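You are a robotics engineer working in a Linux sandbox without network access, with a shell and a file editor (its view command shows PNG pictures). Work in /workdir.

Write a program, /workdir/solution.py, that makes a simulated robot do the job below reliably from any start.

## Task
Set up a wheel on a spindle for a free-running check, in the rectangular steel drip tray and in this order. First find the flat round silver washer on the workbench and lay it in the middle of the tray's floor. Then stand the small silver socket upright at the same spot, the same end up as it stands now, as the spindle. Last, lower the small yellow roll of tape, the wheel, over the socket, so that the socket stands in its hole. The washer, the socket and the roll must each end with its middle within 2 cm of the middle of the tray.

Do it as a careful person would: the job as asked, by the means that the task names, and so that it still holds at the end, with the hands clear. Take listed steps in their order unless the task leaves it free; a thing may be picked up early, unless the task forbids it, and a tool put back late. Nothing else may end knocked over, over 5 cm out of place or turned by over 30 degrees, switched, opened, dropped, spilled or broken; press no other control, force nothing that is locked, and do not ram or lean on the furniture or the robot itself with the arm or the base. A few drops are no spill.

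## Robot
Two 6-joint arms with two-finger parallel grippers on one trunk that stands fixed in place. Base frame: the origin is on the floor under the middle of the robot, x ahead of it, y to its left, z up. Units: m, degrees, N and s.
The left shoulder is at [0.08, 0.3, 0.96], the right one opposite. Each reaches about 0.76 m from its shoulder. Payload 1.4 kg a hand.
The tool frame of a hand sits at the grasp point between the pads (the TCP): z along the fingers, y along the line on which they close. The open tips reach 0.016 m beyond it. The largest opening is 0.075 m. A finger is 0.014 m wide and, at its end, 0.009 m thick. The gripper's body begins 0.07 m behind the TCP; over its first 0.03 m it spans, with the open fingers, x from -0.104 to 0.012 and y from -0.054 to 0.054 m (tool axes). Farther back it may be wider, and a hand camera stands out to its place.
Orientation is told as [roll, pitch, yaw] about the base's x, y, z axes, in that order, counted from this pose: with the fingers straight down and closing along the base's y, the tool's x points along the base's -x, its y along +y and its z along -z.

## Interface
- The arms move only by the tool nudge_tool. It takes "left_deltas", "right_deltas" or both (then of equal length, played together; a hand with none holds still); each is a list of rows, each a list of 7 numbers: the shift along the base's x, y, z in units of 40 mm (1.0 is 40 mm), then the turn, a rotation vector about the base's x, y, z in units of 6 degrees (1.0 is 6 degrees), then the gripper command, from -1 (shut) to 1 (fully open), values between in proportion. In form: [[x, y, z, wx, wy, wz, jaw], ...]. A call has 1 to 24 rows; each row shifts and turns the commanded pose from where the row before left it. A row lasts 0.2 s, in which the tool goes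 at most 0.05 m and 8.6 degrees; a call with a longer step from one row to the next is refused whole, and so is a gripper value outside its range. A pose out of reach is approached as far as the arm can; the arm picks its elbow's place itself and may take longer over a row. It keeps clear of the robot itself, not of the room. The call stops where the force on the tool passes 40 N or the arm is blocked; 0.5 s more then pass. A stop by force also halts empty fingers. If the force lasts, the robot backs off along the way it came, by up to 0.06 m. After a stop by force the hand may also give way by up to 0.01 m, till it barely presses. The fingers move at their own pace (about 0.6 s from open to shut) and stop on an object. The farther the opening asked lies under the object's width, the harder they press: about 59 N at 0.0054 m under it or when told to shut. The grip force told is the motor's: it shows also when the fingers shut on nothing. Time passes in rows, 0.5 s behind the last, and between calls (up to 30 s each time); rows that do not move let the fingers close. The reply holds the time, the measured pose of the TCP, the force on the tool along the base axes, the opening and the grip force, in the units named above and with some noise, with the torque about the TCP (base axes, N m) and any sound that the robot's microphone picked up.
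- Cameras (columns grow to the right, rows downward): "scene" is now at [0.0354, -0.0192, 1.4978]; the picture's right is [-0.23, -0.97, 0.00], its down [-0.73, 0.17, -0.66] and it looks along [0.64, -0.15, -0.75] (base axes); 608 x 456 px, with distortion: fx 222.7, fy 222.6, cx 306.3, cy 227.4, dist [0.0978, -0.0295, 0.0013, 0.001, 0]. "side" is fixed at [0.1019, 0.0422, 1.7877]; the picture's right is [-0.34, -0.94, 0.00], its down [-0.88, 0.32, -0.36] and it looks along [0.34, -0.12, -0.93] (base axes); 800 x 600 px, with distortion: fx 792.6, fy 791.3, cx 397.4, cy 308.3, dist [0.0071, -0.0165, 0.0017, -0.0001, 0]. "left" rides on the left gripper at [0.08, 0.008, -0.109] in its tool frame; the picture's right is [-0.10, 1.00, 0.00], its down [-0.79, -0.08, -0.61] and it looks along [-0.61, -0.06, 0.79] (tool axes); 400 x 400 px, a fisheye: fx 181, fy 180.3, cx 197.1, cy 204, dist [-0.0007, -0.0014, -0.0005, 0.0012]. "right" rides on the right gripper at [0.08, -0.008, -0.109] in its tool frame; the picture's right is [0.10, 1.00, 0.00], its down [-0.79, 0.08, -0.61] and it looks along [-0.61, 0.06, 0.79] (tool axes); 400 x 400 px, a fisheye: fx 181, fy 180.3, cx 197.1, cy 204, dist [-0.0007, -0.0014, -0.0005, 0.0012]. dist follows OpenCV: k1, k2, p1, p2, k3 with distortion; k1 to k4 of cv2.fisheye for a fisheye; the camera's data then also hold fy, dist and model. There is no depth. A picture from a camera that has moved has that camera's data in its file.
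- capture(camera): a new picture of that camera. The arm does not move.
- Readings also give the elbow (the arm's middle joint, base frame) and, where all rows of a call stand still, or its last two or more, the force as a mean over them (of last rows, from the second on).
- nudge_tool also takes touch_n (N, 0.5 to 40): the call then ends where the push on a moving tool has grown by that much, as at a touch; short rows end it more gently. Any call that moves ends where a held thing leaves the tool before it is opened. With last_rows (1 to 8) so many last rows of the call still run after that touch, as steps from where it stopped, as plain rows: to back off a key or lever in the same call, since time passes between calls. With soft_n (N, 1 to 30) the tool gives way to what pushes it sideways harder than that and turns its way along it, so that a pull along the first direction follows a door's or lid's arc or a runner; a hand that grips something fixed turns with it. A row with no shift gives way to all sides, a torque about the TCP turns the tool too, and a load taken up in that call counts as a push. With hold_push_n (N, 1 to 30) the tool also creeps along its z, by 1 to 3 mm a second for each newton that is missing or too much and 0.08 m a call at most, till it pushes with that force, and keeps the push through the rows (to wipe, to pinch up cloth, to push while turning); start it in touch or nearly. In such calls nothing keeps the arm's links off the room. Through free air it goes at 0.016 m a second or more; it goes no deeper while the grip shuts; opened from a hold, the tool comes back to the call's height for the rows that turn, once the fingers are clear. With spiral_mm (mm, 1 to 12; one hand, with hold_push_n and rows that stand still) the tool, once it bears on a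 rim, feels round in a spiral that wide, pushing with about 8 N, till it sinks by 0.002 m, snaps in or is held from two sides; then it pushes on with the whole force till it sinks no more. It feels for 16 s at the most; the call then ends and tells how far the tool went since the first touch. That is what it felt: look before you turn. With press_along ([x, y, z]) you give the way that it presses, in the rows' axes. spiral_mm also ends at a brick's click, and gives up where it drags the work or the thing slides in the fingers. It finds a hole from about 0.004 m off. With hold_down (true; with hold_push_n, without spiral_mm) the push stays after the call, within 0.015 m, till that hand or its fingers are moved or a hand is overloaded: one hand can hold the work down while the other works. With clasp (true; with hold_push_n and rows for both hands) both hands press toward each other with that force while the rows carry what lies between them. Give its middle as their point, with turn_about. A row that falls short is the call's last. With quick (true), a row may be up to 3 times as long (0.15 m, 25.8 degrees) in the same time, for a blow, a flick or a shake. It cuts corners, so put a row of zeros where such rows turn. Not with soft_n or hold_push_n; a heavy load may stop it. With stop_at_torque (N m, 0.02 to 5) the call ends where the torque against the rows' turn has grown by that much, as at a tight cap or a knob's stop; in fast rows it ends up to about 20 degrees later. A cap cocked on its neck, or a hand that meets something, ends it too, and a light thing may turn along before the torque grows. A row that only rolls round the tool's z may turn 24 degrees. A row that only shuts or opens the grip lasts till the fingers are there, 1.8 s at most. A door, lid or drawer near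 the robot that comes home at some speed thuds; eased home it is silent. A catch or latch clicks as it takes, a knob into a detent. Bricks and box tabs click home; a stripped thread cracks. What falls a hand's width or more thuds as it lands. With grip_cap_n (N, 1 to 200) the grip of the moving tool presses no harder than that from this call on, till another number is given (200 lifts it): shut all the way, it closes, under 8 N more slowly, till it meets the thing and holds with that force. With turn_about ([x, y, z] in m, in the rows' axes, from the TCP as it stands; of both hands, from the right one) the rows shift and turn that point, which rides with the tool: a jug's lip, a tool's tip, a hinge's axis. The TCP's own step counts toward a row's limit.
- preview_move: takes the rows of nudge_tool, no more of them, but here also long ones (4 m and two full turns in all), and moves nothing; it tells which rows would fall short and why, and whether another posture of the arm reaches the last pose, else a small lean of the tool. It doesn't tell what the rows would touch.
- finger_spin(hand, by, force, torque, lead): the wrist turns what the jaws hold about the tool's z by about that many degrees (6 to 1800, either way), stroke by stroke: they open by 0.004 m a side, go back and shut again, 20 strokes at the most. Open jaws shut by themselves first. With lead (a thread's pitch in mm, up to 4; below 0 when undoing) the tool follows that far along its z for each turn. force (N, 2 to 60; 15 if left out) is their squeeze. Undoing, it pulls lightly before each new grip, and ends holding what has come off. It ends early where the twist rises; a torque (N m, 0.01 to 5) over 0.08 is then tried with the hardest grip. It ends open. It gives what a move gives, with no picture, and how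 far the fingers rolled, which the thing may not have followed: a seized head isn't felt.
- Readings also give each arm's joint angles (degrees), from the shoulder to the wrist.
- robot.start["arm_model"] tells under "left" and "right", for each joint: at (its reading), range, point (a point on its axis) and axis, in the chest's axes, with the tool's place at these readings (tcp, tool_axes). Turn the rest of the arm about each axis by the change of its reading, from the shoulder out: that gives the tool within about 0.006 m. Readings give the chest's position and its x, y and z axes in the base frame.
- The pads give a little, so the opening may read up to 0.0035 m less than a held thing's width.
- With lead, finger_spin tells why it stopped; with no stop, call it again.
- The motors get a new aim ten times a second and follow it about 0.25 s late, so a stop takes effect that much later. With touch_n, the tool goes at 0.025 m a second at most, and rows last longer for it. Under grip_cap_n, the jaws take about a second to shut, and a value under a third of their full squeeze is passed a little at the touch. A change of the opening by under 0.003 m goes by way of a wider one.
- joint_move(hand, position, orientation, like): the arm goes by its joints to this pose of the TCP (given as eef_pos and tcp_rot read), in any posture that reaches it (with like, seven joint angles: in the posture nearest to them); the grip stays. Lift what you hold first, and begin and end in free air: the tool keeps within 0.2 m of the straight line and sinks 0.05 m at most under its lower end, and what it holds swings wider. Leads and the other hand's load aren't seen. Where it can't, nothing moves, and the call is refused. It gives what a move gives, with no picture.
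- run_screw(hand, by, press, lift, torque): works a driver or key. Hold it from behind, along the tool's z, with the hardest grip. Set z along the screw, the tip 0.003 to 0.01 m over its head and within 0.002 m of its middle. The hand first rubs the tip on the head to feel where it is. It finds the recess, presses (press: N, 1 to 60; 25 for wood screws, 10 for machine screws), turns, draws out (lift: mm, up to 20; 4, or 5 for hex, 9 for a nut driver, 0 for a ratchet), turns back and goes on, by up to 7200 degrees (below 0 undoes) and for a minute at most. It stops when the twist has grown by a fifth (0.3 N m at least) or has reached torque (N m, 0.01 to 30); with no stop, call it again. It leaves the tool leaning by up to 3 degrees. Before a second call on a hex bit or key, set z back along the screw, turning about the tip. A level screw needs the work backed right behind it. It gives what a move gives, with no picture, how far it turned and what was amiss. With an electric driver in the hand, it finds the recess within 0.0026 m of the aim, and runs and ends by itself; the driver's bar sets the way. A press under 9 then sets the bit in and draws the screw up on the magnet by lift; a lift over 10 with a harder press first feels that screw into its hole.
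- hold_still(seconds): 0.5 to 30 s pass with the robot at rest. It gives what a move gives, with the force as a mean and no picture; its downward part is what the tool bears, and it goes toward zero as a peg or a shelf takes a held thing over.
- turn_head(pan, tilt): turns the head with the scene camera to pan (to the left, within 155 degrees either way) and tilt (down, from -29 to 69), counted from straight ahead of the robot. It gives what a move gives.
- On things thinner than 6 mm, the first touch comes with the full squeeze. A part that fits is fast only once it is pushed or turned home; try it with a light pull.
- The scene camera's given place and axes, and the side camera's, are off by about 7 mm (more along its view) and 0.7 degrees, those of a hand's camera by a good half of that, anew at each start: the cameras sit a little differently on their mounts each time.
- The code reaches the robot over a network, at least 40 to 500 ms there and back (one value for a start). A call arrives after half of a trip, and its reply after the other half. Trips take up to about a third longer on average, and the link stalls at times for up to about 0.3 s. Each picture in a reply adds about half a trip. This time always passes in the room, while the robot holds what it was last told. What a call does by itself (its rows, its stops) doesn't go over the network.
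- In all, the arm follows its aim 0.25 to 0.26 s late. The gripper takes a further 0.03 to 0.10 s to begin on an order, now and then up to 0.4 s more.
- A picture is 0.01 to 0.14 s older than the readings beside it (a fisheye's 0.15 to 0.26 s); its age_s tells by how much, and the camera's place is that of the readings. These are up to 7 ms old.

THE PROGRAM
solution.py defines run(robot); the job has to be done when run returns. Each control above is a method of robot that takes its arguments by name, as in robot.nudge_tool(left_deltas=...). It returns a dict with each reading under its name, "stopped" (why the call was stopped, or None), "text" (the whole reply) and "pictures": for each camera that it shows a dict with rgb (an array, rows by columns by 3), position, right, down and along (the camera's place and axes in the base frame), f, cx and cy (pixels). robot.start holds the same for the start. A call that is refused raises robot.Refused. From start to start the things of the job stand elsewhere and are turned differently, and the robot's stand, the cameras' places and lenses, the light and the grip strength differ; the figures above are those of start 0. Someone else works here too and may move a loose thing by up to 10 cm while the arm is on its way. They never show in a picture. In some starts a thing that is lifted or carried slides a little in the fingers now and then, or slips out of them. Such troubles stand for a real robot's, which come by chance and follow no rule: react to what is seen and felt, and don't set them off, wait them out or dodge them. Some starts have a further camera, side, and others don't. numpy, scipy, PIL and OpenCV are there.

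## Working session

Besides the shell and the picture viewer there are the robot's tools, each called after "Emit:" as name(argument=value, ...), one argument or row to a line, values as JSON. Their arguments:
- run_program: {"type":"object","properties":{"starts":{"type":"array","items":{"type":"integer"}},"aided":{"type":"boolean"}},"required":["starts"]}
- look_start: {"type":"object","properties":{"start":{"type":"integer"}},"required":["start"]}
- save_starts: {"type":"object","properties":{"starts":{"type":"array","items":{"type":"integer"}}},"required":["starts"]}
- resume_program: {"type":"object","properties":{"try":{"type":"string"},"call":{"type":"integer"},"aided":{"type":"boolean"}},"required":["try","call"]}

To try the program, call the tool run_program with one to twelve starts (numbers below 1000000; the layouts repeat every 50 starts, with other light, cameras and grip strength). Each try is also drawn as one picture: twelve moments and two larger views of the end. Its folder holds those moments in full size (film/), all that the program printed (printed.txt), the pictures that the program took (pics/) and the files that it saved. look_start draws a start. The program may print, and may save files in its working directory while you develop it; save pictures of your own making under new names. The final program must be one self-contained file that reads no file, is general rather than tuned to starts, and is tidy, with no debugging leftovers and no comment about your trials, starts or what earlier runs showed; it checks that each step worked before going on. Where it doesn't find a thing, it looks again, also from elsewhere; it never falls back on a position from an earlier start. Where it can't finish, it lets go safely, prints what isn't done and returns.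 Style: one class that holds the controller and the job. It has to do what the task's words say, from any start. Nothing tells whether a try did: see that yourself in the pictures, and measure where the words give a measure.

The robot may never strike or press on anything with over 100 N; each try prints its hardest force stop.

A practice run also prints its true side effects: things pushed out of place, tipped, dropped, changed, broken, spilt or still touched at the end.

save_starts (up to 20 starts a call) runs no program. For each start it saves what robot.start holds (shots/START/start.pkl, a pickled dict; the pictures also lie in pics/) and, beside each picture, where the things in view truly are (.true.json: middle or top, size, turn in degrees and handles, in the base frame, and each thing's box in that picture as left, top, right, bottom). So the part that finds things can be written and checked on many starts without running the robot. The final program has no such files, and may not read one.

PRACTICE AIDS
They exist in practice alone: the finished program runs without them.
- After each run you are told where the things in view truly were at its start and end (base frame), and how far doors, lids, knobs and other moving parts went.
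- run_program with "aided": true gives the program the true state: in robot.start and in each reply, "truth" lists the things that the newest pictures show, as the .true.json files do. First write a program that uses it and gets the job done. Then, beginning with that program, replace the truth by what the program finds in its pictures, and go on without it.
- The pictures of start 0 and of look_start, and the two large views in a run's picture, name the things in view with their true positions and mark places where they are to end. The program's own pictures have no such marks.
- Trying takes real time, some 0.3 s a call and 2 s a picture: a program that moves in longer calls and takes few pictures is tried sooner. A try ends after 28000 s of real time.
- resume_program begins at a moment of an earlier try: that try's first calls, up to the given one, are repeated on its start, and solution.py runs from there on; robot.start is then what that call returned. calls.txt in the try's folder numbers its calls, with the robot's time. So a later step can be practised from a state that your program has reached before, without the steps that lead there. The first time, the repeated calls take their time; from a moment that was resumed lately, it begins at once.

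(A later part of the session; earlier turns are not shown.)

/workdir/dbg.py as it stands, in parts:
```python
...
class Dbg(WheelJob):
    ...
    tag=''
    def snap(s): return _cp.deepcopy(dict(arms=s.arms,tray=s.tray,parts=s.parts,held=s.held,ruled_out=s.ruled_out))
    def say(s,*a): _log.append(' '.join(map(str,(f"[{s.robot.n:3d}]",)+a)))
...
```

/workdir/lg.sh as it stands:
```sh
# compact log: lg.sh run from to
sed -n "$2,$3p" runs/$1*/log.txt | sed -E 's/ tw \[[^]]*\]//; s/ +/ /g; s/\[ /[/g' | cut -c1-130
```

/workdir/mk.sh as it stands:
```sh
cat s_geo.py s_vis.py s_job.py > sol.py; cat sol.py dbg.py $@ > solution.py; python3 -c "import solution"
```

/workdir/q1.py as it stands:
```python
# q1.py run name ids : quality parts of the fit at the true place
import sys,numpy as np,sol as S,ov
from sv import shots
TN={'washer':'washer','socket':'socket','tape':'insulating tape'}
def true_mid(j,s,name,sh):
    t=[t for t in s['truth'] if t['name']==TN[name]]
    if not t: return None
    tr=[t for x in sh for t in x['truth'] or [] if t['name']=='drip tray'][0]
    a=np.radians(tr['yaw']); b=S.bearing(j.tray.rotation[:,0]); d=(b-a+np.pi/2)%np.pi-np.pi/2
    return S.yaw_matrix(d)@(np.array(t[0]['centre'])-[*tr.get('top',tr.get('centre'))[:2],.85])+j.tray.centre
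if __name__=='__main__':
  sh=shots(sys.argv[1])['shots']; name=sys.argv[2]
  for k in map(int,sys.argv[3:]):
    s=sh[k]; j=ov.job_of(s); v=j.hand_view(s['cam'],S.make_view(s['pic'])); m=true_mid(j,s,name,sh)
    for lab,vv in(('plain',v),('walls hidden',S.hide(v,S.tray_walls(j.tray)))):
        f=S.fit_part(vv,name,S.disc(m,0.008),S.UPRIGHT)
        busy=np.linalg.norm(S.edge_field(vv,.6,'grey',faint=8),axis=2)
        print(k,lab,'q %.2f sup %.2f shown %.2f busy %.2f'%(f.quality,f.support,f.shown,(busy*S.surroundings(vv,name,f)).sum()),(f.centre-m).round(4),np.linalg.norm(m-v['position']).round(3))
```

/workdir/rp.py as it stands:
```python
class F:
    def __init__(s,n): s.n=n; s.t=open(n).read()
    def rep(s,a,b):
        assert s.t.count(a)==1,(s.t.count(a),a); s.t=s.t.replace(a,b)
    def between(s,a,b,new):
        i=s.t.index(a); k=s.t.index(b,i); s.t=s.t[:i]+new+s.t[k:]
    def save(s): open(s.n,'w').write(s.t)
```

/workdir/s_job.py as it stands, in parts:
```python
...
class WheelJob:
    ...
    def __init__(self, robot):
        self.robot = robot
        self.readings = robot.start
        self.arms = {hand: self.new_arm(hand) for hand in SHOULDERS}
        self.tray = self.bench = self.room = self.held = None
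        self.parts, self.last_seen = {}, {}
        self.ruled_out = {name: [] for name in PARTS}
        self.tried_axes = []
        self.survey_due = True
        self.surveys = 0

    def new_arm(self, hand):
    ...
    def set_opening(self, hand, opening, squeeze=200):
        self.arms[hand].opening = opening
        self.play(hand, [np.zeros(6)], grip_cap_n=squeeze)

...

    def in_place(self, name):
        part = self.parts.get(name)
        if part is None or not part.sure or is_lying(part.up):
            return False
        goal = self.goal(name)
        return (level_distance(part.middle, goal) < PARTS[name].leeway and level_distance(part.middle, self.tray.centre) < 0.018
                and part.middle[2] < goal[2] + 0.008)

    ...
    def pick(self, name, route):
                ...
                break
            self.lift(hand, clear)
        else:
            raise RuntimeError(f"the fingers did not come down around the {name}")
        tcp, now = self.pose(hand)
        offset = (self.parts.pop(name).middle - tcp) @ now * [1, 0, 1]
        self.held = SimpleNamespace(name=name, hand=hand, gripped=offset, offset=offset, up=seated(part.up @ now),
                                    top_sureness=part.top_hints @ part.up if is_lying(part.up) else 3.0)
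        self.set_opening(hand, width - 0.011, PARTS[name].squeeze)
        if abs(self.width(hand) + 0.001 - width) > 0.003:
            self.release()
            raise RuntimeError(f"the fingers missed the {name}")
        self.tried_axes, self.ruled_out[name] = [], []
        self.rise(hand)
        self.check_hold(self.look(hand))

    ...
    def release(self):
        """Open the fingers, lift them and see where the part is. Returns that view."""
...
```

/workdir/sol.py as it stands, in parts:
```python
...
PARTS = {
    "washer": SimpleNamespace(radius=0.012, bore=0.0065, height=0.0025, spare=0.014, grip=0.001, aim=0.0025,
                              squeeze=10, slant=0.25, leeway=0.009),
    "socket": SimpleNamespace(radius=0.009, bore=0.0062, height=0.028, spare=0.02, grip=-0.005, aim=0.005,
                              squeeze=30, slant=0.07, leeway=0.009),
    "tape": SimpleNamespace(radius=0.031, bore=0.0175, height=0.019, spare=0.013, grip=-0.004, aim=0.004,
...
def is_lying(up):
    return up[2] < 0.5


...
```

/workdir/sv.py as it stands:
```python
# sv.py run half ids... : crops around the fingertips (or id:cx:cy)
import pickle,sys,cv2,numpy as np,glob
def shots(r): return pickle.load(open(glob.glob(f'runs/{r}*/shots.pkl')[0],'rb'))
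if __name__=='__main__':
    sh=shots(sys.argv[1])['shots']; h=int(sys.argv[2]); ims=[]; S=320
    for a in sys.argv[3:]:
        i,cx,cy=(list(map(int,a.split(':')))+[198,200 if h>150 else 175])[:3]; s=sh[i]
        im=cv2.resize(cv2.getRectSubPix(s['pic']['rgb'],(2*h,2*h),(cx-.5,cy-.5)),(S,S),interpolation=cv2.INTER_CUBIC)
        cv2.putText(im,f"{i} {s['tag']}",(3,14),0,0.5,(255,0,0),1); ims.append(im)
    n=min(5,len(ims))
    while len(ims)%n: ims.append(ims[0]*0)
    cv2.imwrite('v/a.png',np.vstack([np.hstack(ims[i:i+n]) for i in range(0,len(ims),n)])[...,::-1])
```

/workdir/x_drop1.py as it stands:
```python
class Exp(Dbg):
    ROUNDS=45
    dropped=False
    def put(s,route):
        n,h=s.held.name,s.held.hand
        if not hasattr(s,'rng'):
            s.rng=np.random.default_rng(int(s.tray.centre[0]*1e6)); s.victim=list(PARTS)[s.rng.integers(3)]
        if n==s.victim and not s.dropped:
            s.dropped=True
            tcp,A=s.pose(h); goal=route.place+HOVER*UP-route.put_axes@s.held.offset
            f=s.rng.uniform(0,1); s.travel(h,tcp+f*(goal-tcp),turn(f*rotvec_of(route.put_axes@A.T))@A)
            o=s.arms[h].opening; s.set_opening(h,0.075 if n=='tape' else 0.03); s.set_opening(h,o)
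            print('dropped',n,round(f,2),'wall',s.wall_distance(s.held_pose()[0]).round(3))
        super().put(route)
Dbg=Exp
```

```bash
cd /workdir && diff old/v5/s_job.py s_job.py; sh lg.sh 029_start156 1 200 | tail -14; sh lg.sh 029_start153 1 200 | sed -n 14,50p
```

```text
330c330
<         bodies = self.held_bodies()
---
>         bodies = self.held_bodies() + (tray_walls(self.tray) if name == "washer" and view["tray_seen"] else [])
366c366,367
<             wider = self.find(view, name, np.vstack([near, self.possible(name, disc(part.middle, 0.13, 0.002))]), attitudes)
---
>             far = self.possible(name, disc(part.middle, 0.13, 0.002))
>             wider = self.find(view, name, np.vstack([near, far[map_value(self.room, far) > 0.008]]), attitudes)
[112] tape follow q 0.64 [485.5 188.5 859.5] err [-1.4 2.2 0.5] tilt 0
[113] shut: w 59.0 F 28.5
[115] #27 r [479.9 181.2 966.9] b [-0.3 2.8 -4.1] w 59.0 tray 0.00 0.00 
[115] held q 0.58 off [-3.2 13.6] err [-1.9 0.3 0.5] tilt 2
[115] route tape right cost 4.0 head/lean - 10/44 tray
dropped tape 0.98 wall -0.099
[119] #28 r [520.2 -123.3 945.9] b [0.3 3.6 2.7] w 50.9 tray 0.89 0.78 
Setback: the tape is not in the fingers.
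[122] #29 r [520.1 -123.3 945.9] b [0.3 3.5 2.8] w 75.0 tray 0.89 0.89 
[122] tape r0.015 q 0.66 [533.9 -120.7 863.5] err [2.5 2.0 0.5] tilt 0
[122] route tape right cost 0.7 head/lean 31/28 20/28 tray
[125] #30 r [533.6 -122.4 959.9] b [0.7 3.8 2.2] w 75.0 tray 0.87 0.84 
[125] tape r0.04 q 0.73 [533.1 -121.1 863.5] err [1.7 1.5 0.5] tilt 0
The wheel is on its spindle.
[18] #4 r [582.5 -325.8 945.5] b [3.9 11.1 3.0] w 38.2 tray 0.87 0.14 
[18] washer r0.04 q 0.09 0.73 [549.2 -288.9 851.2] err [-1.1 0.3 0.2] tilt 0
[18] route washer right cost 1.1 head/lean 11/24 19/28 tray
[21] #5 r [544.6 -292.6 942.8] b [4.1 9.6 0.7] w 38.2 tray 0.88 0.63 
[21] washer r0.04 q 0.50 [551.5 -289.0 851.2] err [1.1 0.3 0.2] tilt 0
[23] #6 r [550.9 -288.9 887.6] b [3.6 10.6 2.2] w 38.2 tray 0.69 0.57 
[23] washer follow q 0.54 [549.1 -288.2 851.2] err [-1.2 1.0 0.2] tilt 0
[33] sink True at [2.9 0.5 0.3] short [-3.1 2.9 2.8]
[34] #7 r [549.6 -288.3 867.5] b [3.6 10.6 1.3] w 38.2 tray 0.58 0.53 TOUCH -0.4
[34] washer follow q 0.38 0.38 [547.9 -289.6 851.2] err [-2.4 -0.4 0.2] tilt 0
[43] sink True at [-0.3 -0.4 0.1] short [-1.0 -0.4 1.3 2.8]
[44] #8 r [545.2 -290.5 867.5] b [3.6 10.6 1.2] w 38.2 tray 0.51 0.52 TOUCH -0.2
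[44] washer follow q 0.41 0.41 [549.1 -290.5 851.2] err [-1.2 -1.3 0.2] tilt 0
[45] shut: w 22.5 F 14.4
[47] #9 r [546.3 -289.7 944.4] b [3.5 10.6 1.3] w 22.5 tray 0.89 0.65 
[47] held q off [3.3 16.6] err [-2.6 0.3 2.8] tilt 3
[47] route washer right cost 0.9 head/lean - 9/32 tray
Setback: the right arm stopped in row 9 (right hand): the held thing left the tool; the commanded pose is now the measured one.
[51] #10 r [531.8 -113.5 945.7] b [6.0 11.2 2.0] w 37.7 tray 0.78 0.91 
[51] washer r0.015 q 0.76 [548.4 -109.9 855.2] err [2.7 -0.6 0.2] tilt 180
[51] route washer right cost 2.0 head/lean 41/28 49/28 tray
[54] #11 r [547.1 -108.5 952.8] b [4.8 12.6 1.5] w 37.7 tray 0.82 0.84 
[54] washer r0.04 q 0.72 [546.6 -109.3 855.2] err [0.9 -0.0 0.2] tilt 180
[56] #12 r [545.5 -112.4 887.9] b [5.0 12.4 0.3] w 37.7 tray 0.76 0.73 
[56] washer follow q 0.56 [549.1 -108.5 855.2] err [3.4 0.7 0.2] tilt 180
[65] sink True at [0.7 0.5 0.2] short [-1.3 0.1 2.0]
[66] #13 r [547.5 -110.8 871.4] b [5.3 11.9 0.7] w 37.7 tray 0.77 0.70 TOUCH -0.2
[66] washer follow q 0.49 0.49 [548.3 -108.3 855.2] err [2.6 1.0 0.2] tilt 180
[67] shut: w 22.4 F 12.1
Setback: the right arm stopped in row 5 (right hand): the held thing left the tool; the commanded pose is now the measured one.
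[71] #14 r [546.7 -111.3 949.4] b [5.0 11.8 1.1] w 37.7 tray 0.81 0.83 
[71] washer r0.015 q 0.70 [547.4 -112.9 855.2] err [0.7 0.4 0.2] tilt 180
[71] route washer right cost 0.9 head/lean 41/28 9/28 tray
[73] #15 r [546.8 -111.3 949.5] b [5.1 11.8 1.2] w 37.7 tray 0.80 0.83 
[73] washer r0.04 q 0.74 [547.5 -112.8 855.2] err [0.8 0.4 0.2] tilt 180
[75] #16 r [544.4 -115.0 887.1] b [5.0 12.5 0.4] w 37.7 tray 0.75 0.74 
[75] washer follow q 0.57 [549.5 -111.2 855.2] err [2.7 2.0 0.2] tilt 180
```

```bash
cd /workdir && python3 - <<'EOF'
from rp import F
j=F('s_job.py')
j.rep('''        self.parts, self.last_seen = {}, {}
''','''        self.parts, self.last_seen, self.set_down = {}, {}, set()
''')
j.rep('''    def in_place(self, name):
        part = self.parts.get(name)
        if part is None or not part.sure or is_lying(part.up):
''','''    def in_place(self, name):
        """Whether a part has been seen where it belongs, after a hand set it down. One that fell there does not count."""
        part = self.parts.get(name)
        if part is None or not part.sure or is_lying(part.up) or name not in self.set_down:
''')
j.rep('''        self.set_opening(hand, width - 0.011, PARTS[name].squeeze)
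''','''        self.set_down.discard(name)
        self.set_opening(hand, width - 0.011, PARTS[name].squeeze)
''')
j.rep('''        self.tried_axes = []
        view = self.release()
''','''        self.tried_axes = []
        self.set_down.add(name)
        view = self.release()
''')
j.save()
EOF
sed -i 's/held=s.held,ruled_out=s.ruled_out/held=s.held,ruled_out=s.ruled_out,set_down=s.set_down,room=s.room,bench=s.bench/' dbg.py
sh mk.sh x_drop1.py; grep -n "set_down" s_job.py
```

```text
16:        self.parts, self.last_seen, self.set_down = {}, {}, set()
190:        if part is None or not part.sure or is_lying(part.up) or name not in self.set_down:
560:        self.set_down.discard(name)
601:        self.set_down.add(name)
```

Emit:
run_program(
  starts=[156,161,162,163,164,165,166,167,168,169,170,171],
  aided=true,
)

```text
start 156: the program ran to its end; ended at 309 s after 214 calls; force stops 0; side effects: none; picture: runs/030_start156/film.png
truly, at the start (base frame, m): washer middle [0.582, -0.318, 0.851], turned -159.0 degrees; drip tray top [0.528, -0.125, 0.854], turned 100.0 degrees; socket middle [0.616, 0.225, 0.864], turned -76.0 degrees; insulating tape middle [0.484, 0.185, 0.859], turned -117.0 degrees; drip tray middle [0.528, -0.125, 0.875], turned 100.0 degrees; filter bowl middle [0.74, 0.275, 0.91], turned -90.0 degrees; sponge middle [0.74, 0.42, 0.866]; scouring pad middle [0.745, -0.355, 0.855]
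truly, at the end (base frame, m): washer middle [0.538, -0.122, 0.855], turned -155.0 degrees; drip tray top [0.528, -0.125, 0.854], turned 100.0 degrees; socket middle [0.536, -0.123, 0.871], turned -100.0 degrees; insulating tape middle [0.54, -0.123, 0.863], turned -155.0 degrees
truly, parts that move: sander trigger turns from 0 (shut) to 6 (open) degrees: -0 at the start, -0 to -0 on the way, -0 at the end
Setback: the washer is no longer where it was.
dropped washer 0.75 wall -0.077
Setback: the washer is not in the fingers.
The wheel is on its spindle.

start 161: the program ran to its end; ended at 220 s after 137 calls; force stops 0; side effects: none; picture: runs/030_start161/film.png
truly, at the start (base frame, m): washer middle [0.414, -0.282, 0.851], turned -112.0 degrees; drip tray top [0.48, -0.068, 0.854], turned 81.0 degrees; socket middle [0.578, 0.218, 0.864], turned -170.0 degrees; insulating tape middle [0.425, 0.287, 0.859], turned -168.0 degrees; dust cap middle [0.72, -0.58, 0.858], turned -90.0 degrees; filter bowl middle [0.69, 0.325, 0.91], turned -90.0 degrees; scouring pad middle [0.695, -0.305, 0.855]; drip tray middle [0.48, -0.068, 0.875], turned 81.0 degrees; sponge middle [0.69, 0.47, 0.866]
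truly, at the end (base frame, m): washer middle [0.481, -0.067, 0.855], turned -77.0 degrees; drip tray top [0.48, -0.068, 0.854], turned 81.0 degrees; socket middle [0.485, -0.067, 0.871], turned 147.0 degrees; insulating tape middle [0.484, -0.068, 0.863], turned 175.0 degrees
dropped socket 0.82 wall -0.087
Setback: the socket is not in the fingers.
The wheel is on its spindle.

start 162: the program ran to its end; ended at 240 s after 145 calls; force stops 0; side effects: none; picture: runs/030_start162/film.png
truly, at the start (base frame, m): washer middle [0.504, -0.236, 0.851], turned -111.0 degrees; drip tray top [0.486, -0.06, 0.854], turned 78.0 degrees; socket middle [0.601, 0.212, 0.864], turned 56.0 degrees; insulating tape middle [0.518, 0.187, 0.859], turned -83.0 degrees; drip tray middle [0.486, -0.06, 0.875], turned 78.0 degrees; filter bowl middle [0.69, 0.325, 0.91], turned -90.0 degrees; scouring pad middle [0.695, -0.305, 0.855]; sponge middle [0.69, 0.47, 0.866]; metal sleeve middle [0.69, -0.085, 0.905], turned -78.0 degrees; metal sleeve middle [0.75, -0.175, 0.905], turned -88.0 degrees; filter housing middle [0.755, 0.115, 0.995], turned -86.0 degrees; filter bowl middle [0.8, 0.34, 0.91], turned -90.0 degrees; dust cap middle [0.72, -0.58, 0.858], turned -90.0 degrees
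truly, at the end (base frame, m): washer middle [0.496, -0.063, 0.855], turned -76.0 degrees; drip tray top [0.486, -0.06, 0.854], turned 78.0 degrees; socket middle [0.488, -0.061, 0.871], turned 40.0 degrees; insulating tape middle [0.487, -0.061, 0.865], turned -99.0 degrees
truly, parts that move: sander trigger turns from 0 (shut) to 6 (open) degrees: -0 at the start, -0 to -0 on the way, -0 at the end
Setback: the washer is no longer where it was.
dropped washer 0.68 wall -0.073
Setback: the washer is not in the fingers.
The wheel is on its spindle.

start 163: the program ran to its end; ended at 515 s after 243 calls; force stops 0; side effects: none; picture: runs/030_start163/film.png
truly, at the start (base frame, m): washer middle [0.512, -0.271, 0.851], turned 109.0 degrees; drip tray top [0.468, -0.069, 0.854], turned 91.0 degrees; socket middle [0.559, 0.27, 0.864], turned -98.0 degrees; insulating tape middle [0.491, 0.291, 0.859], turned -24.0 degrees; filter bowl middle [0.64, 0.325, 0.91], turned -90.0 degrees; sponge middle [0.64, 0.47, 0.866]; dust cap middle [0.67, -0.58, 0.858], turned -90.0 degrees; scouring pad middle [0.645, -0.305, 0.855]; filter bowl middle [0.75, 0.34, 0.91], turned -90.0 degrees; filter housing middle [0.705, 0.115, 0.995], turned -86.0 degrees; drip tray middle [0.468, -0.069, 0.875], turned 91.0 degrees; nut middle [0.692, 0.59, 0.868], turned -50.0 degrees; steel parts dish middle [0.7, 0.61, 0.871], turned -90.0 degrees; tare key middle [0.83, 0.395, 0.872], slid to -0.0 (shut 0.0, open 0.002); nut middle [0.712, 0.609, 0.868], turned -70.0 degrees; nut middle [0.692, 0.628, 0.868], turned -90.0 degrees
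truly, at the end (base frame, m): washer middle [0.436, -0.183, 0.855], turned 124.0 degrees; drip tray top [0.468, -0.069, 0.854], turned 91.0 degrees; socket middle [0.559, 0.27, 0.864], turned -98.0 degrees; insulating tape middle [0.491, 0.291, 0.859], turned -24.0 degrees; sponge middle [0.64, 0.47, 0.866]; dust cap middle [0.67, -0.58, 0.858], turned -90.0 degrees
truly, parts that move: tare key slides from 0 (shut) to 2 (open) mm: -0 at the start, -0 to -0 on the way, -0 at the end; sander trigger turns from 0 (shut) to 6 (open) degrees: -0 at the start, -0 to -0 on the way, -0 at the end
Setback: the washer is no longer where it was.
dropped washer 0.45 wall -0.032
Setback: the washer is not in the fingers.
Setback: the washer is not where it was expected.
Setback: the washer is not where it was expected.
Not done. Not in place: washer, socket, tape.

start 164: the program ran to its end; ended at 245 s after 135 calls; force stops 0; side effects: none; picture: runs/030_start164/film.png
truly, at the start (base frame, m): washer middle [0.496, -0.346, 0.851], turned 112.0 degrees; drip tray top [0.424, -0.105, 0.854], turned 92.0 degrees; socket middle [0.546, 0.228, 0.864], turned 106.0 degrees; insulating tape middle [0.466, 0.191, 0.859], turned 124.0 degrees; filter bowl middle [0.64, 0.325, 0.91], turned -90.0 degrees; sponge middle [0.64, 0.47, 0.866]; dust cap middle [0.67, -0.58, 0.858], turned -90.0 degrees; filter bowl middle [0.75, 0.34, 0.91], turned -90.0 degrees; filter housing middle [0.705, 0.115, 0.995], turned -86.0 degrees; scouring pad middle [0.645, -0.305, 0.855]; drip tray middle [0.424, -0.105, 0.875], turned 92.0 degrees; steel parts dish middle [0.7, 0.61, 0.871], turned -90.0 degrees; tare key middle [0.83, 0.395, 0.872], slid to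 -0.0 (shut 0.0, open 0.002)
truly, at the end (base frame, m): washer middle [0.429, -0.11, 0.855], turned 135.0 degrees; drip tray top [0.424, -0.105, 0.854], turned 92.0 degrees; socket middle [0.429, -0.11, 0.871], turned 100.0 degrees; insulating tape middle [0.427, -0.11, 0.863], turned 130.0 degrees; sponge middle [0.64, 0.47, 0.866]; dust cap middle [0.67, -0.58, 0.858], turned -90.0 degrees
truly, parts that move: tare key slides from 0 (shut) to 2 (open) mm: -0 at the start, -0 to -0 on the way, -0 at the end; sander trigger turns from 0 (shut) to 6 (open) degrees: -0 at the start, -0 to -0 on the way, -0 at the end
dropped washer 0.23 wall 0.044
Setback: the washer is not in the fingers.
Setback: the washer is not where it was expected.
The wheel is on its spindle.

start 165: the program ran to its end; ended at 237 s after 160 calls; force stops 0; side effects: none; picture: runs/030_start165/film.png
truly, at the start (base frame, m): washer middle [0.444, -0.385, 0.851], turned 148.0 degrees; drip tray top [0.425, -0.095, 0.854], turned 178.0 degrees; socket middle [0.494, 0.28, 0.864], turned -59.0 degrees; insulating tape middle [0.501, 0.122, 0.859], turned -141.0 degrees; filter bowl middle [0.64, 0.325, 0.91], turned -90.0 degrees; sponge middle [0.64, 0.47, 0.866]; dust cap middle [0.67, -0.58, 0.858], turned -90.0 degrees; filter bowl middle [0.75, 0.34, 0.91], turned -90.0 degrees; filter housing middle [0.705, 0.115, 0.995], turned -86.0 degrees; scouring pad middle [0.645, -0.305, 0.855]; drip tray middle [0.425, -0.095, 0.875], turned 178.0 degrees; steel parts dish middle [0.7, 0.61, 0.871], turned -90.0 degrees; tare key middle [0.83, 0.395, 0.872], slid to -0.0 (shut 0.0, open 0.002)
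truly, at the end (base frame, m): washer middle [0.428, -0.101, 0.855], turned -116.0 degrees; drip tray top [0.425, -0.095, 0.854], turned 178.0 degrees; socket middle [0.427, -0.101, 0.871], turned -107.0 degrees; insulating tape middle [0.426, -0.099, 0.863], turned -176.0 degrees; sponge middle [0.64, 0.47, 0.866]; dust cap middle [0.67, -0.58, 0.858], turned -90.0 degrees
truly, parts that move: tare key slides from 0 (shut) to 2 (open) mm: -0 at the start, -0 to -0 on the way, -0 at the end; sander trigger turns from 0 (shut) to 6 (open) degrees: -0 at the start, -0 to -0 on the way, -0 at the end
dropped washer 0.25 wall 0.123
Setback: the washer is not in the fingers.
Setback: the washer is not where it was expected.
Setback: the washer is no longer where it was.
The wheel is on its spindle.

start 166: the program ran to its end; ended at 519 s after 231 calls; force stops 0; side effects: none; picture: runs/030_start166/film.png
truly, at the start (base frame, m): washer middle [0.464, -0.249, 0.851], turned -107.0 degrees; drip tray top [0.481, -0.019, 0.854], turned 78.0 degrees; socket middle [0.532, 0.318, 0.864], turned 14.0 degrees; insulating tape middle [0.443, 0.231, 0.859], turned -31.0 degrees; drip tray middle [0.481, -0.019, 0.875], turned 78.0 degrees; filter bowl middle [0.69, 0.375, 0.91], turned -90.0 degrees; scouring pad middle [0.695, -0.255, 0.855]; sponge middle [0.69, 0.52, 0.866]; filter housing middle [0.755, 0.165, 0.995], turned -86.0 degrees; metal sleeve middle [0.75, -0.125, 0.905], turned -88.0 degrees; metal sleeve middle [0.69, -0.035, 0.905], turned -78.0 degrees; dust cap middle [0.72, -0.53, 0.858], turned -90.0 degrees; filter bowl middle [0.8, 0.39, 0.91], turned -90.0 degrees
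truly, at the end (base frame, m): washer middle [0.477, -0.131, 0.855], turned -79.0 degrees; drip tray top [0.481, -0.019, 0.854], turned 78.0 degrees; socket middle [0.532, 0.318, 0.864], turned 14.0 degrees; insulating tape middle [0.443, 0.231, 0.859], turned -31.0 degrees
truly, parts that move: sander trigger turns from 0 (shut) to 6 (open) degrees: -0 at the start, -0 to -0 on the way, -0 at the end
dropped washer 0.52 wall -0.034
Setback: the washer is not in the fingers.
Setback: the washer is not where it was expected.
Setback: the washer is not where it was expected.
Not done. Not in place: washer, socket, tape.

start 167: the program ran to its end; ended at 374 s after 266 calls; force stops 0; side effects: insulating tape tipped; picture: runs/030_start167/film.png
truly, at the start (base frame, m): washer middle [0.435, -0.325, 0.851], turned 129.0 degrees; drip tray top [0.521, -0.048, 0.854], turned -101.0 degrees; socket middle [0.638, 0.332, 0.864], turned 176.0 degrees; insulating tape middle [0.574, 0.335, 0.859], turned 154.0 degrees; drip tray middle [0.521, -0.048, 0.875], turned -101.0 degrees; scouring pad middle [0.745, -0.255, 0.855]; filter bowl middle [0.74, 0.375, 0.91], turned -90.0 degrees; sponge middle [0.74, 0.52, 0.866]; metal sleeve middle [0.74, -0.035, 0.905], turned -78.0 degrees; filter housing middle [0.805, 0.165, 0.995], turned -86.0 degrees; dust cap middle [0.77, -0.53, 0.858], turned -90.0 degrees; metal sleeve middle [0.8, -0.125, 0.905], turned -88.0 degrees
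truly, at the end (base frame, m): washer middle [0.529, -0.051, 0.855], turned 147.0 degrees; drip tray top [0.521, -0.048, 0.854], turned -101.0 degrees; socket middle [0.527, -0.048, 0.871], turned 141.0 degrees; insulating tape middle [0.527, -0.047, 0.863], turned 176.0 degrees
Setback: the washer is no longer where it was.
Setback: the fingers missed the socket.
dropped tape 0.65 wall -0.004
Setback: the tape is not in the fingers.
The wheel is on its spindle.

start 168: the program ran to its end; ended at 349 s after 206 calls; force stops 0; side effects: none; picture: runs/030_start168/film.png
truly, at the start (base frame, m): washer middle [0.538, -0.339, 0.851], turned -159.0 degrees; drip tray top [0.549, 0.02, 0.854], turned -91.0 degrees; socket middle [0.635, 0.341, 0.864], turned 16.0 degrees; insulating tape middle [0.515, 0.253, 0.859], turned -95.0 degrees; drip tray middle [0.549, 0.02, 0.875], turned -91.0 degrees; filter bowl middle [0.74, 0.375, 0.91], turned -90.0 degrees; sponge middle [0.74, 0.52, 0.866]; dust cap middle [0.77, -0.53, 0.858], turned -90.0 degrees; filter housing middle [0.805, 0.165, 0.995], turned -86.0 degrees
truly, at the end (base frame, m): washer middle [0.556, 0.015, 0.855], turned -152.0 degrees; drip tray top [0.553, 0.016, 0.854], turned -92.0 degrees; socket middle [0.559, 0.012, 0.871], turned 160.0 degrees; insulating tape middle [0.561, 0.013, 0.863], turned -95.0 degrees
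truly, parts that move: sander trigger turns from 0 (shut) to 6 (open) degrees: -0 at the start, -0 to -0 on the way, -0 at the end
Setback: the washer is no longer where it was.
dropped socket 0.56 wall 0.001
Setback: the socket is not in the fingers.
Setback: the socket is not where it was expected.
Setback: the left hand did not get where it was sent.
The wheel is on its spindle.

start 169: the program ran to its end; ended at 225 s after 147 calls; force stops 0; side effects: none; picture: runs/030_start169/film.png
truly, at the start (base frame, m): washer middle [0.454, -0.307, 0.851], turned -64.0 degrees; drip tray top [0.436, -0.038, 0.854], turned -97.0 degrees; socket middle [0.525, 0.231, 0.864], turned 67.0 degrees; insulating tape middle [0.363, 0.233, 0.859], turned -174.0 degrees; filter bowl middle [0.64, 0.325, 0.91], turned -90.0 degrees; sponge middle [0.64, 0.47, 0.866]; dust cap middle [0.67, -0.58, 0.858], turned -90.0 degrees; drip tray middle [0.436, -0.038, 0.875], turned -97.0 degrees; filter bowl middle [0.75, 0.34, 0.91], turned -90.0 degrees; filter housing middle [0.705, 0.115, 0.995], turned -86.0 degrees; scouring pad middle [0.645, -0.305, 0.855]; nut middle [0.692, 0.59, 0.868], turned -50.0 degrees; steel parts dish middle [0.7, 0.61, 0.871], turned -90.0 degrees; nut middle [0.692, 0.628, 0.868], turned -90.0 degrees; nut middle [0.712, 0.609, 0.868], turned -70.0 degrees
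truly, at the end (base frame, m): washer middle [0.438, -0.043, 0.855], turned -70.0 degrees; drip tray top [0.436, -0.038, 0.854], turned -97.0 degrees; socket middle [0.436, -0.04, 0.871], turned 53.0 degrees; insulating tape middle [0.435, -0.039, 0.863], turned 157.0 degrees; sponge middle [0.64, 0.47, 0.866]; dust cap middle [0.67, -0.58, 0.858], turned -90.0 degrees
truly, parts that move: sander trigger turns from 0 (shut) to 6 (open) degrees: -0 at the start, -0 to -0 on the way, -0 at the end
Setback: the washer is no longer where it was.
dropped tape 0.2 wall 0.067
Setback: the tape is not in the fingers.
Setback: the tape is not where it was expected.
The wheel is on its spindle.

start 170: the program ran to its end; ended at 244 s after 159 calls; force stops 0; side effects: none; picture: runs/030_start170/film.png
truly, at the start (base frame, m): washer middle [0.418, -0.4, 0.851], turned 40.0 degrees; drip tray top [0.49, -0.129, 0.854], turned -83.0 degrees; socket middle [0.503, 0.18, 0.864], turned -132.0 degrees; insulating tape middle [0.431, 0.252, 0.859], turned 88.0 degrees; filter bowl middle [0.69, 0.275, 0.91], turned -90.0 degrees; sponge middle [0.69, 0.42, 0.866]; dust cap middle [0.72, -0.63, 0.858], turned -90.0 degrees; scouring pad middle [0.695, -0.355, 0.855]; drip tray middle [0.49, -0.129, 0.875], turned -83.0 degrees
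truly, at the end (base frame, m): washer middle [0.492, -0.135, 0.855], turned -85.0 degrees; drip tray top [0.49, -0.129, 0.854], turned -83.0 degrees; socket middle [0.492, -0.134, 0.871], turned -133.0 degrees; insulating tape middle [0.494, -0.132, 0.863], turned 50.0 degrees
truly, parts that move: tare key slides from 0 (shut) to 2 (open) mm: -0 at the start, -0 to -0 on the way, -0 at the end
Setback: the right arm stopped in row 13 (right hand): the held thing left the tool; the commanded pose is now the measured one.
dropped tape 0.82 wall 0.138
Setback: the tape is not in the fingers.
The wheel is on its spindle.

start 171: the program ran to its end; ended at 300 s after 166 calls; force stops 0; side effects: none; picture: runs/030_start171/film.png
truly, at the start (base frame, m): washer middle [0.438, -0.33, 0.851], turned -83.0 degrees; drip tray top [0.47, -0.134, 0.854], turned 3.0 degrees; socket middle [0.611, 0.23, 0.864], turned 16.0 degrees; insulating tape middle [0.495, 0.122, 0.859], turned -91.0 degrees; drip tray middle [0.47, -0.134, 0.875], turned 3.0 degrees; filter bowl middle [0.69, 0.275, 0.91], turned -90.0 degrees; scouring pad middle [0.695, -0.355, 0.855]; sponge middle [0.69, 0.42, 0.866]; metal sleeve middle [0.69, -0.135, 0.905], turned -78.0 degrees; metal sleeve middle [0.75, -0.225, 0.905], turned -88.0 degrees; filter bowl middle [0.8, 0.29, 0.91], turned -90.0 degrees; filter housing middle [0.755, 0.065, 0.995], turned -86.0 degrees; metal sleeve middle [0.805, -0.14, 0.905], turned -98.0 degrees; steel parts dish middle [0.75, 0.56, 0.871], turned -90.0 degrees
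truly, at the end (base frame, m): washer middle [0.469, -0.138, 0.855], turned -32.0 degrees; drip tray top [0.47, -0.134, 0.854], turned 3.0 degrees; socket middle [0.468, -0.135, 0.871], turned -59.0 degrees; insulating tape middle [0.47, -0.138, 0.863], turned -53.0 degrees
Setback: the washer is no longer where it was.
dropped socket 0.46 wall 0.091
Setback: the socket is not in the fingers.
Setback: the socket is not where it was expected.
Setback: the socket is not where it was expected.
The wheel is on its spindle.
```

```bash
cd /workdir && sh lg.sh 030_start163 1 400 | grep -v 'route\|tape \[\|socket \[' | cut -c1-115 | awk 'NR>24' | head -44; echo; sh lg.sh 030_start166 1 400 | grep -v 'route\|tape \[\|socket \[' | cut -c1-115 | awk 'NR>14' | head -36
```

```text
[43] washer r0.015 q 0.04 0.74 [445.8 -199.4 855.2] err [0.5 -0.5 0.2] tilt 0
[46] #11 r [446.1 -197.4 958.5] b [3.9 -21.3 -2.8] w 37.7 tray 0.84 0.51 
[46] washer r0.04 q 0.26 0.24 NONE [445.8 -199.4 855.2] err [0.5 -0.5 0.2] tilt 0
Setback: the washer is not where it was expected.
[50] survey tray [474.8 -84.9 850.0] 91.1
[53] #13 r [454.8 -127.6 962.7] b [7.0 -27.4 -5.1] w 37.7 tray 0.83 0.87 
[57] #14 r [367.7 -277.9 944.9] b [3.4 -19.9 -6.7] w 37.7 tray 0.79 0.75 
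[57] washer r0.04 q 0.07 0.18 NONE [374.8 -284.9 851.2] err [-68.2 -85.9 -3.8] tilt 0
Setback: the washer is not where it was expected.
[61] survey tray [481.5 -79.8 850.0] 91.1
[64] #16 r [467.6 -117.3 964.7] b [13.9 -22.6 -5.2] w 37.7 tray 0.82 0.88 
[67] #17 r [323.8 -181.5 948.7] b [13.4 -24.6 -8.8] w 37.7 tray 0.90 0.70 
[67] washer r0.04 q 0.10 0.12 NONE [331.5 -179.8 851.2] err [-118.1 14.0 -3.8] tilt 0
Setback: the washer is not where it was expected.
[71] survey tray [476.6 -84.0 850.0] 91.5
[74] #19 r [459.4 -125.8 963.3] b [9.2 -26.9 -5.1] w 37.7 tray 0.85 0.88 
[77] #20 r [514.8 -277.8 940.0] b [6.3 -18.3 -10.1] w 37.7 tray 0.83 0.62 
[77] washer r0.04 q 0.09 0.17 NONE [526.6 -284.0 851.2] err [81.1 -85.7 -3.8] tilt 0
Setback: the washer is not where it was expected.
[81] survey tray [474.4 -84.2 850.0] 91.1
[84] #22 r [454.7 -125.1 966.3] b [6.6 -26.8 -5.2] w 37.7 tray 0.84 0.88 
[87] #23 r [473.2 -83.9 950.9] b [7.3 -28.1 -5.4] w 37.7 tray 0.88 0.77 
[87] washer r0.04 q 0.08 0.15 NONE [474.4 -84.2 855.2] err [31.8 114.1 0.2] tilt 0
Setback: the washer is not where it was expected.
[91] survey tray [481.2 -78.9 850.0] 91.0
[94] #25 r [466.5 -115.3 964.1] b [13.4 -21.8 -5.5] w 37.7 tray 0.84 0.88 
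[98] #26 r [626.4 -171.4 946.0] b [10.5 -14.9 -10.0] w 37.7 tray 0.81 0.35 
[98] washer r0.04 q 0.09 0.13 NONE [631.2 -178.9 851.2] err [181.9 14.0 -3.8] tilt 0
Setback: the washer is not where it was expected.
[102] survey tray [476.2 -84.6 850.0] 91.4
[105] #28 r [457.6 -125.8 965.6] b [8.7 -27.3 -5.3] w 37.7 tray 0.85 0.89 
[108] #29 r [422.8 -372.1 947.8] b [7.3 -15.3 -5.5] w 37.7 tray 0.89 0.54 
[108] washer r0.04 q 0.14 0.17 NONE [426.2 -384.6 851.2] err [-18.8 -185.8 -3.8] tilt 0
Setback: the washer is not where it was expected.
[112] survey tray [474.5 -84.2 850.0] 91.1
[115] #31 r [454.5 -124.4 964.7] b [6.8 -26.9 -5.4] w 37.7 tray 0.83 0.88 
[118] #32 r [323.5 -42.2 942.7] b [11.7 -34.6 -9.5] w 37.7 tray 0.89 0.82 
[118] washer r0.04 q 0.06 0.07 NONE [324.5 -34.2 851.2] err [-118.3 164.1 -3.8] tilt 0
Setback: the washer is not where it was expected.
[122] survey tray [482.0 -79.2 850.0] 91.1
[124] #34 r [474.0 -115.1 969.0] b [14.2 -22.1 -5.6] w 37.7 tray 0.82 0.88 
[128] #35 r [572.6 -379.7 941.2] b [10.3 -20.1 -11.3] w 37.7 tray 0.91 0.40 
[128] washer r0.04 q 0.17 0.17 NONE [582.0 -379.2 851.2] err [131.8 -186.0 -3.8] tilt 0
Setback: the washer is not where it was expected.

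[29] #6 r [487.3 -19.3 951.4] b [4.7 10.5 6.5] w 12.6 tray 0.87 0.67 
Setback: the washer is not in the fingers.
[32] #7 r [487.4 -18.9 951.5] b [4.7 10.6 6.5] w 37.7 tray 0.86 0.68 
[32] washer r0.015 q 0.06 0.84 [484.7 -127.2 855.2] err [0.4 -0.4 0.2] tilt 0
[35] #8 r [486.4 -124.3 947.9] b [7.0 11.9 2.3] w 37.7 tray 0.84 0.52 
[35] washer r0.04 q 0.29 0.30 NONE [484.7 -127.2 855.2] err [0.4 -0.4 0.2] tilt 0
Setback: the washer is not where it was expected.
[39] survey tray [490.5 -16.1 850.0] 77.8
[42] #10 l [453.6 16.0 967.9] b [6.7 0.7 2.3] w 75.0 tray 0.92 0.91 
[45] #11 l [485.8 -15.0 947.9] b [6.6 0.4 2.6] w 37.9 tray 0.87 0.85 
[45] washer r0.04 q 0.16 0.17 NONE [490.5 -16.1 855.2] err [4.4 112.0 0.2] tilt 0
Setback: the washer is not where it was expected.
[49] survey tray [485.4 -14.0 850.0] 77.8
[52] #13 r [459.2 -16.7 975.4] b [0.8 12.4 6.8] w 37.7 tray 0.90 0.82 
[55] #14 r [384.5 -214.6 949.3] b [2.0 11.0 5.7] w 37.7 tray 0.75 0.73 
[55] washer r0.04 q 0.08 0.15 NONE [385.4 -214.0 851.2] err [-95.7 -88.0 -3.8] tilt 0
Setback: the washer is not where it was expected.
[59] survey tray [488.5 -15.0 850.0] 77.9
[61] #16 r [465.2 -27.0 977.5] b [4.1 11.1 7.5] w 37.7 tray 0.92 0.85 
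[64] #17 r [585.5 -221.0 951.8] b [8.4 9.2 7.6] w 37.7 tray 0.86 0.61 
[64] washer r0.04 q 0.08 0.01 NONE [588.5 -215.0 851.2] err [104.1 -88.0 -3.8] tilt 0
Setback: the washer is not where it was expected.
[68] survey tray [490.3 -16.1 850.0] 77.9
[71] #19 r [468.1 -25.5 976.7] b [6.0 10.1 7.2] w 37.7 tray 0.92 0.84 
[74] #20 r [489.4 -271.0 949.5] b [7.0 4.5 6.6] w 37.7 tray 0.93 0.61 
[74] washer r0.04 q 0.07 0.13 NONE [490.3 -266.1 851.2] err [4.3 -138.0 -3.8] tilt 0
Setback: the washer is not where it was expected.
[78] survey tray [485.4 -14.3 850.0] 77.8
[80] #22 r [461.4 -24.7 977.6] b [1.0 11.7 7.0] w 37.7 tray 0.92 0.84 
[84] #23 r [626.4 -117.7 940.2] b [-0.5 6.9 8.6] w 37.7 tray 0.87 0.32 
[84] washer r0.04 q 0.09 0.07 NONE [635.4 -114.3 851.2] err [154.3 12.0 -3.8] tilt 0
Setback: the washer is not where it was expected.
[89] survey tray [488.8 -14.3 850.0] 77.9
[92] #25 l [452.2 17.7 974.9] b [5.2 2.5 2.7] w 37.9 tray 0.91 0.91 
[95] #26 l [332.0 -17.3 945.8] b [3.8 1.0 1.5] w 37.9 tray 0.91 0.81 
[95] washer r0.04 q 0.14 0.29 NONE [338.8 -14.3 851.2] err [-145.7 112.0 -3.8] tilt 0
```

```bash
cd /workdir && python3 q1.py 030_start163 washer 11 13 16; python3 q1.py 030_start166 washer 8 13 16 22; python3 ov.py 2.5:110 030_start163 11 13 030_start166 8
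```

```text
11 plain q 0.21 sup 0.47 shown 1.00 busy 0.24 [-0.0019 -0.0005 -0.001 ] 0.221
11 walls hidden q 0.25 sup 0.54 shown 0.45 busy 0.24 [-0.0018 -0.0009 -0.0006] 0.221
13 plain q 0.77 sup 0.87 shown 1.00 busy 0.11 [ 0.0009 -0.0003 -0.0016] 0.2
13 walls hidden q 0.79 sup 0.87 shown 1.00 busy 0.10 [ 0.0009 -0.0003 -0.0016] 0.2
16 plain q 0.75 sup 0.89 shown 1.00 busy 0.14 [ 0.0011 -0.0002 -0.0025] 0.2
16 walls hidden q 0.77 sup 0.89 shown 1.00 busy 0.12 [ 0.0011 -0.0002 -0.0024] 0.2
8 plain q 0.25 sup 0.45 shown 1.00 busy 0.16 [-0.0006  0.0011 -0.0007] 0.211
8 walls hidden q 0.29 sup 0.48 shown 0.58 busy 0.09 [ 0.0019  0.0037 -0.0005] 0.211
13 plain q 0.82 sup 0.87 shown 1.00 busy 0.09 [ 0.0028 -0.0006 -0.0026] 0.214
13 walls hidden q 0.88 sup 0.87 shown 1.00 busy 0.02 [ 0.0028 -0.0006 -0.0026] 0.214
16 plain q 0.83 sup 0.86 shown 1.00 busy 0.09 [ 0.0024 -0.0006 -0.0019] 0.216
16 walls hidden q 0.88 sup 0.86 shown 1.00 busy 0.02 [ 0.0024 -0.0006 -0.0019] 0.216
22 plain q 0.81 sup 0.87 shown 1.00 busy 0.09 [ 0.0025 -0.0005 -0.0021] 0.216
22 walls hidden q 0.88 sup 0.87 shown 1.00 busy 0.02 [ 0.0025 -0.0005 -0.0021] 0.216
```

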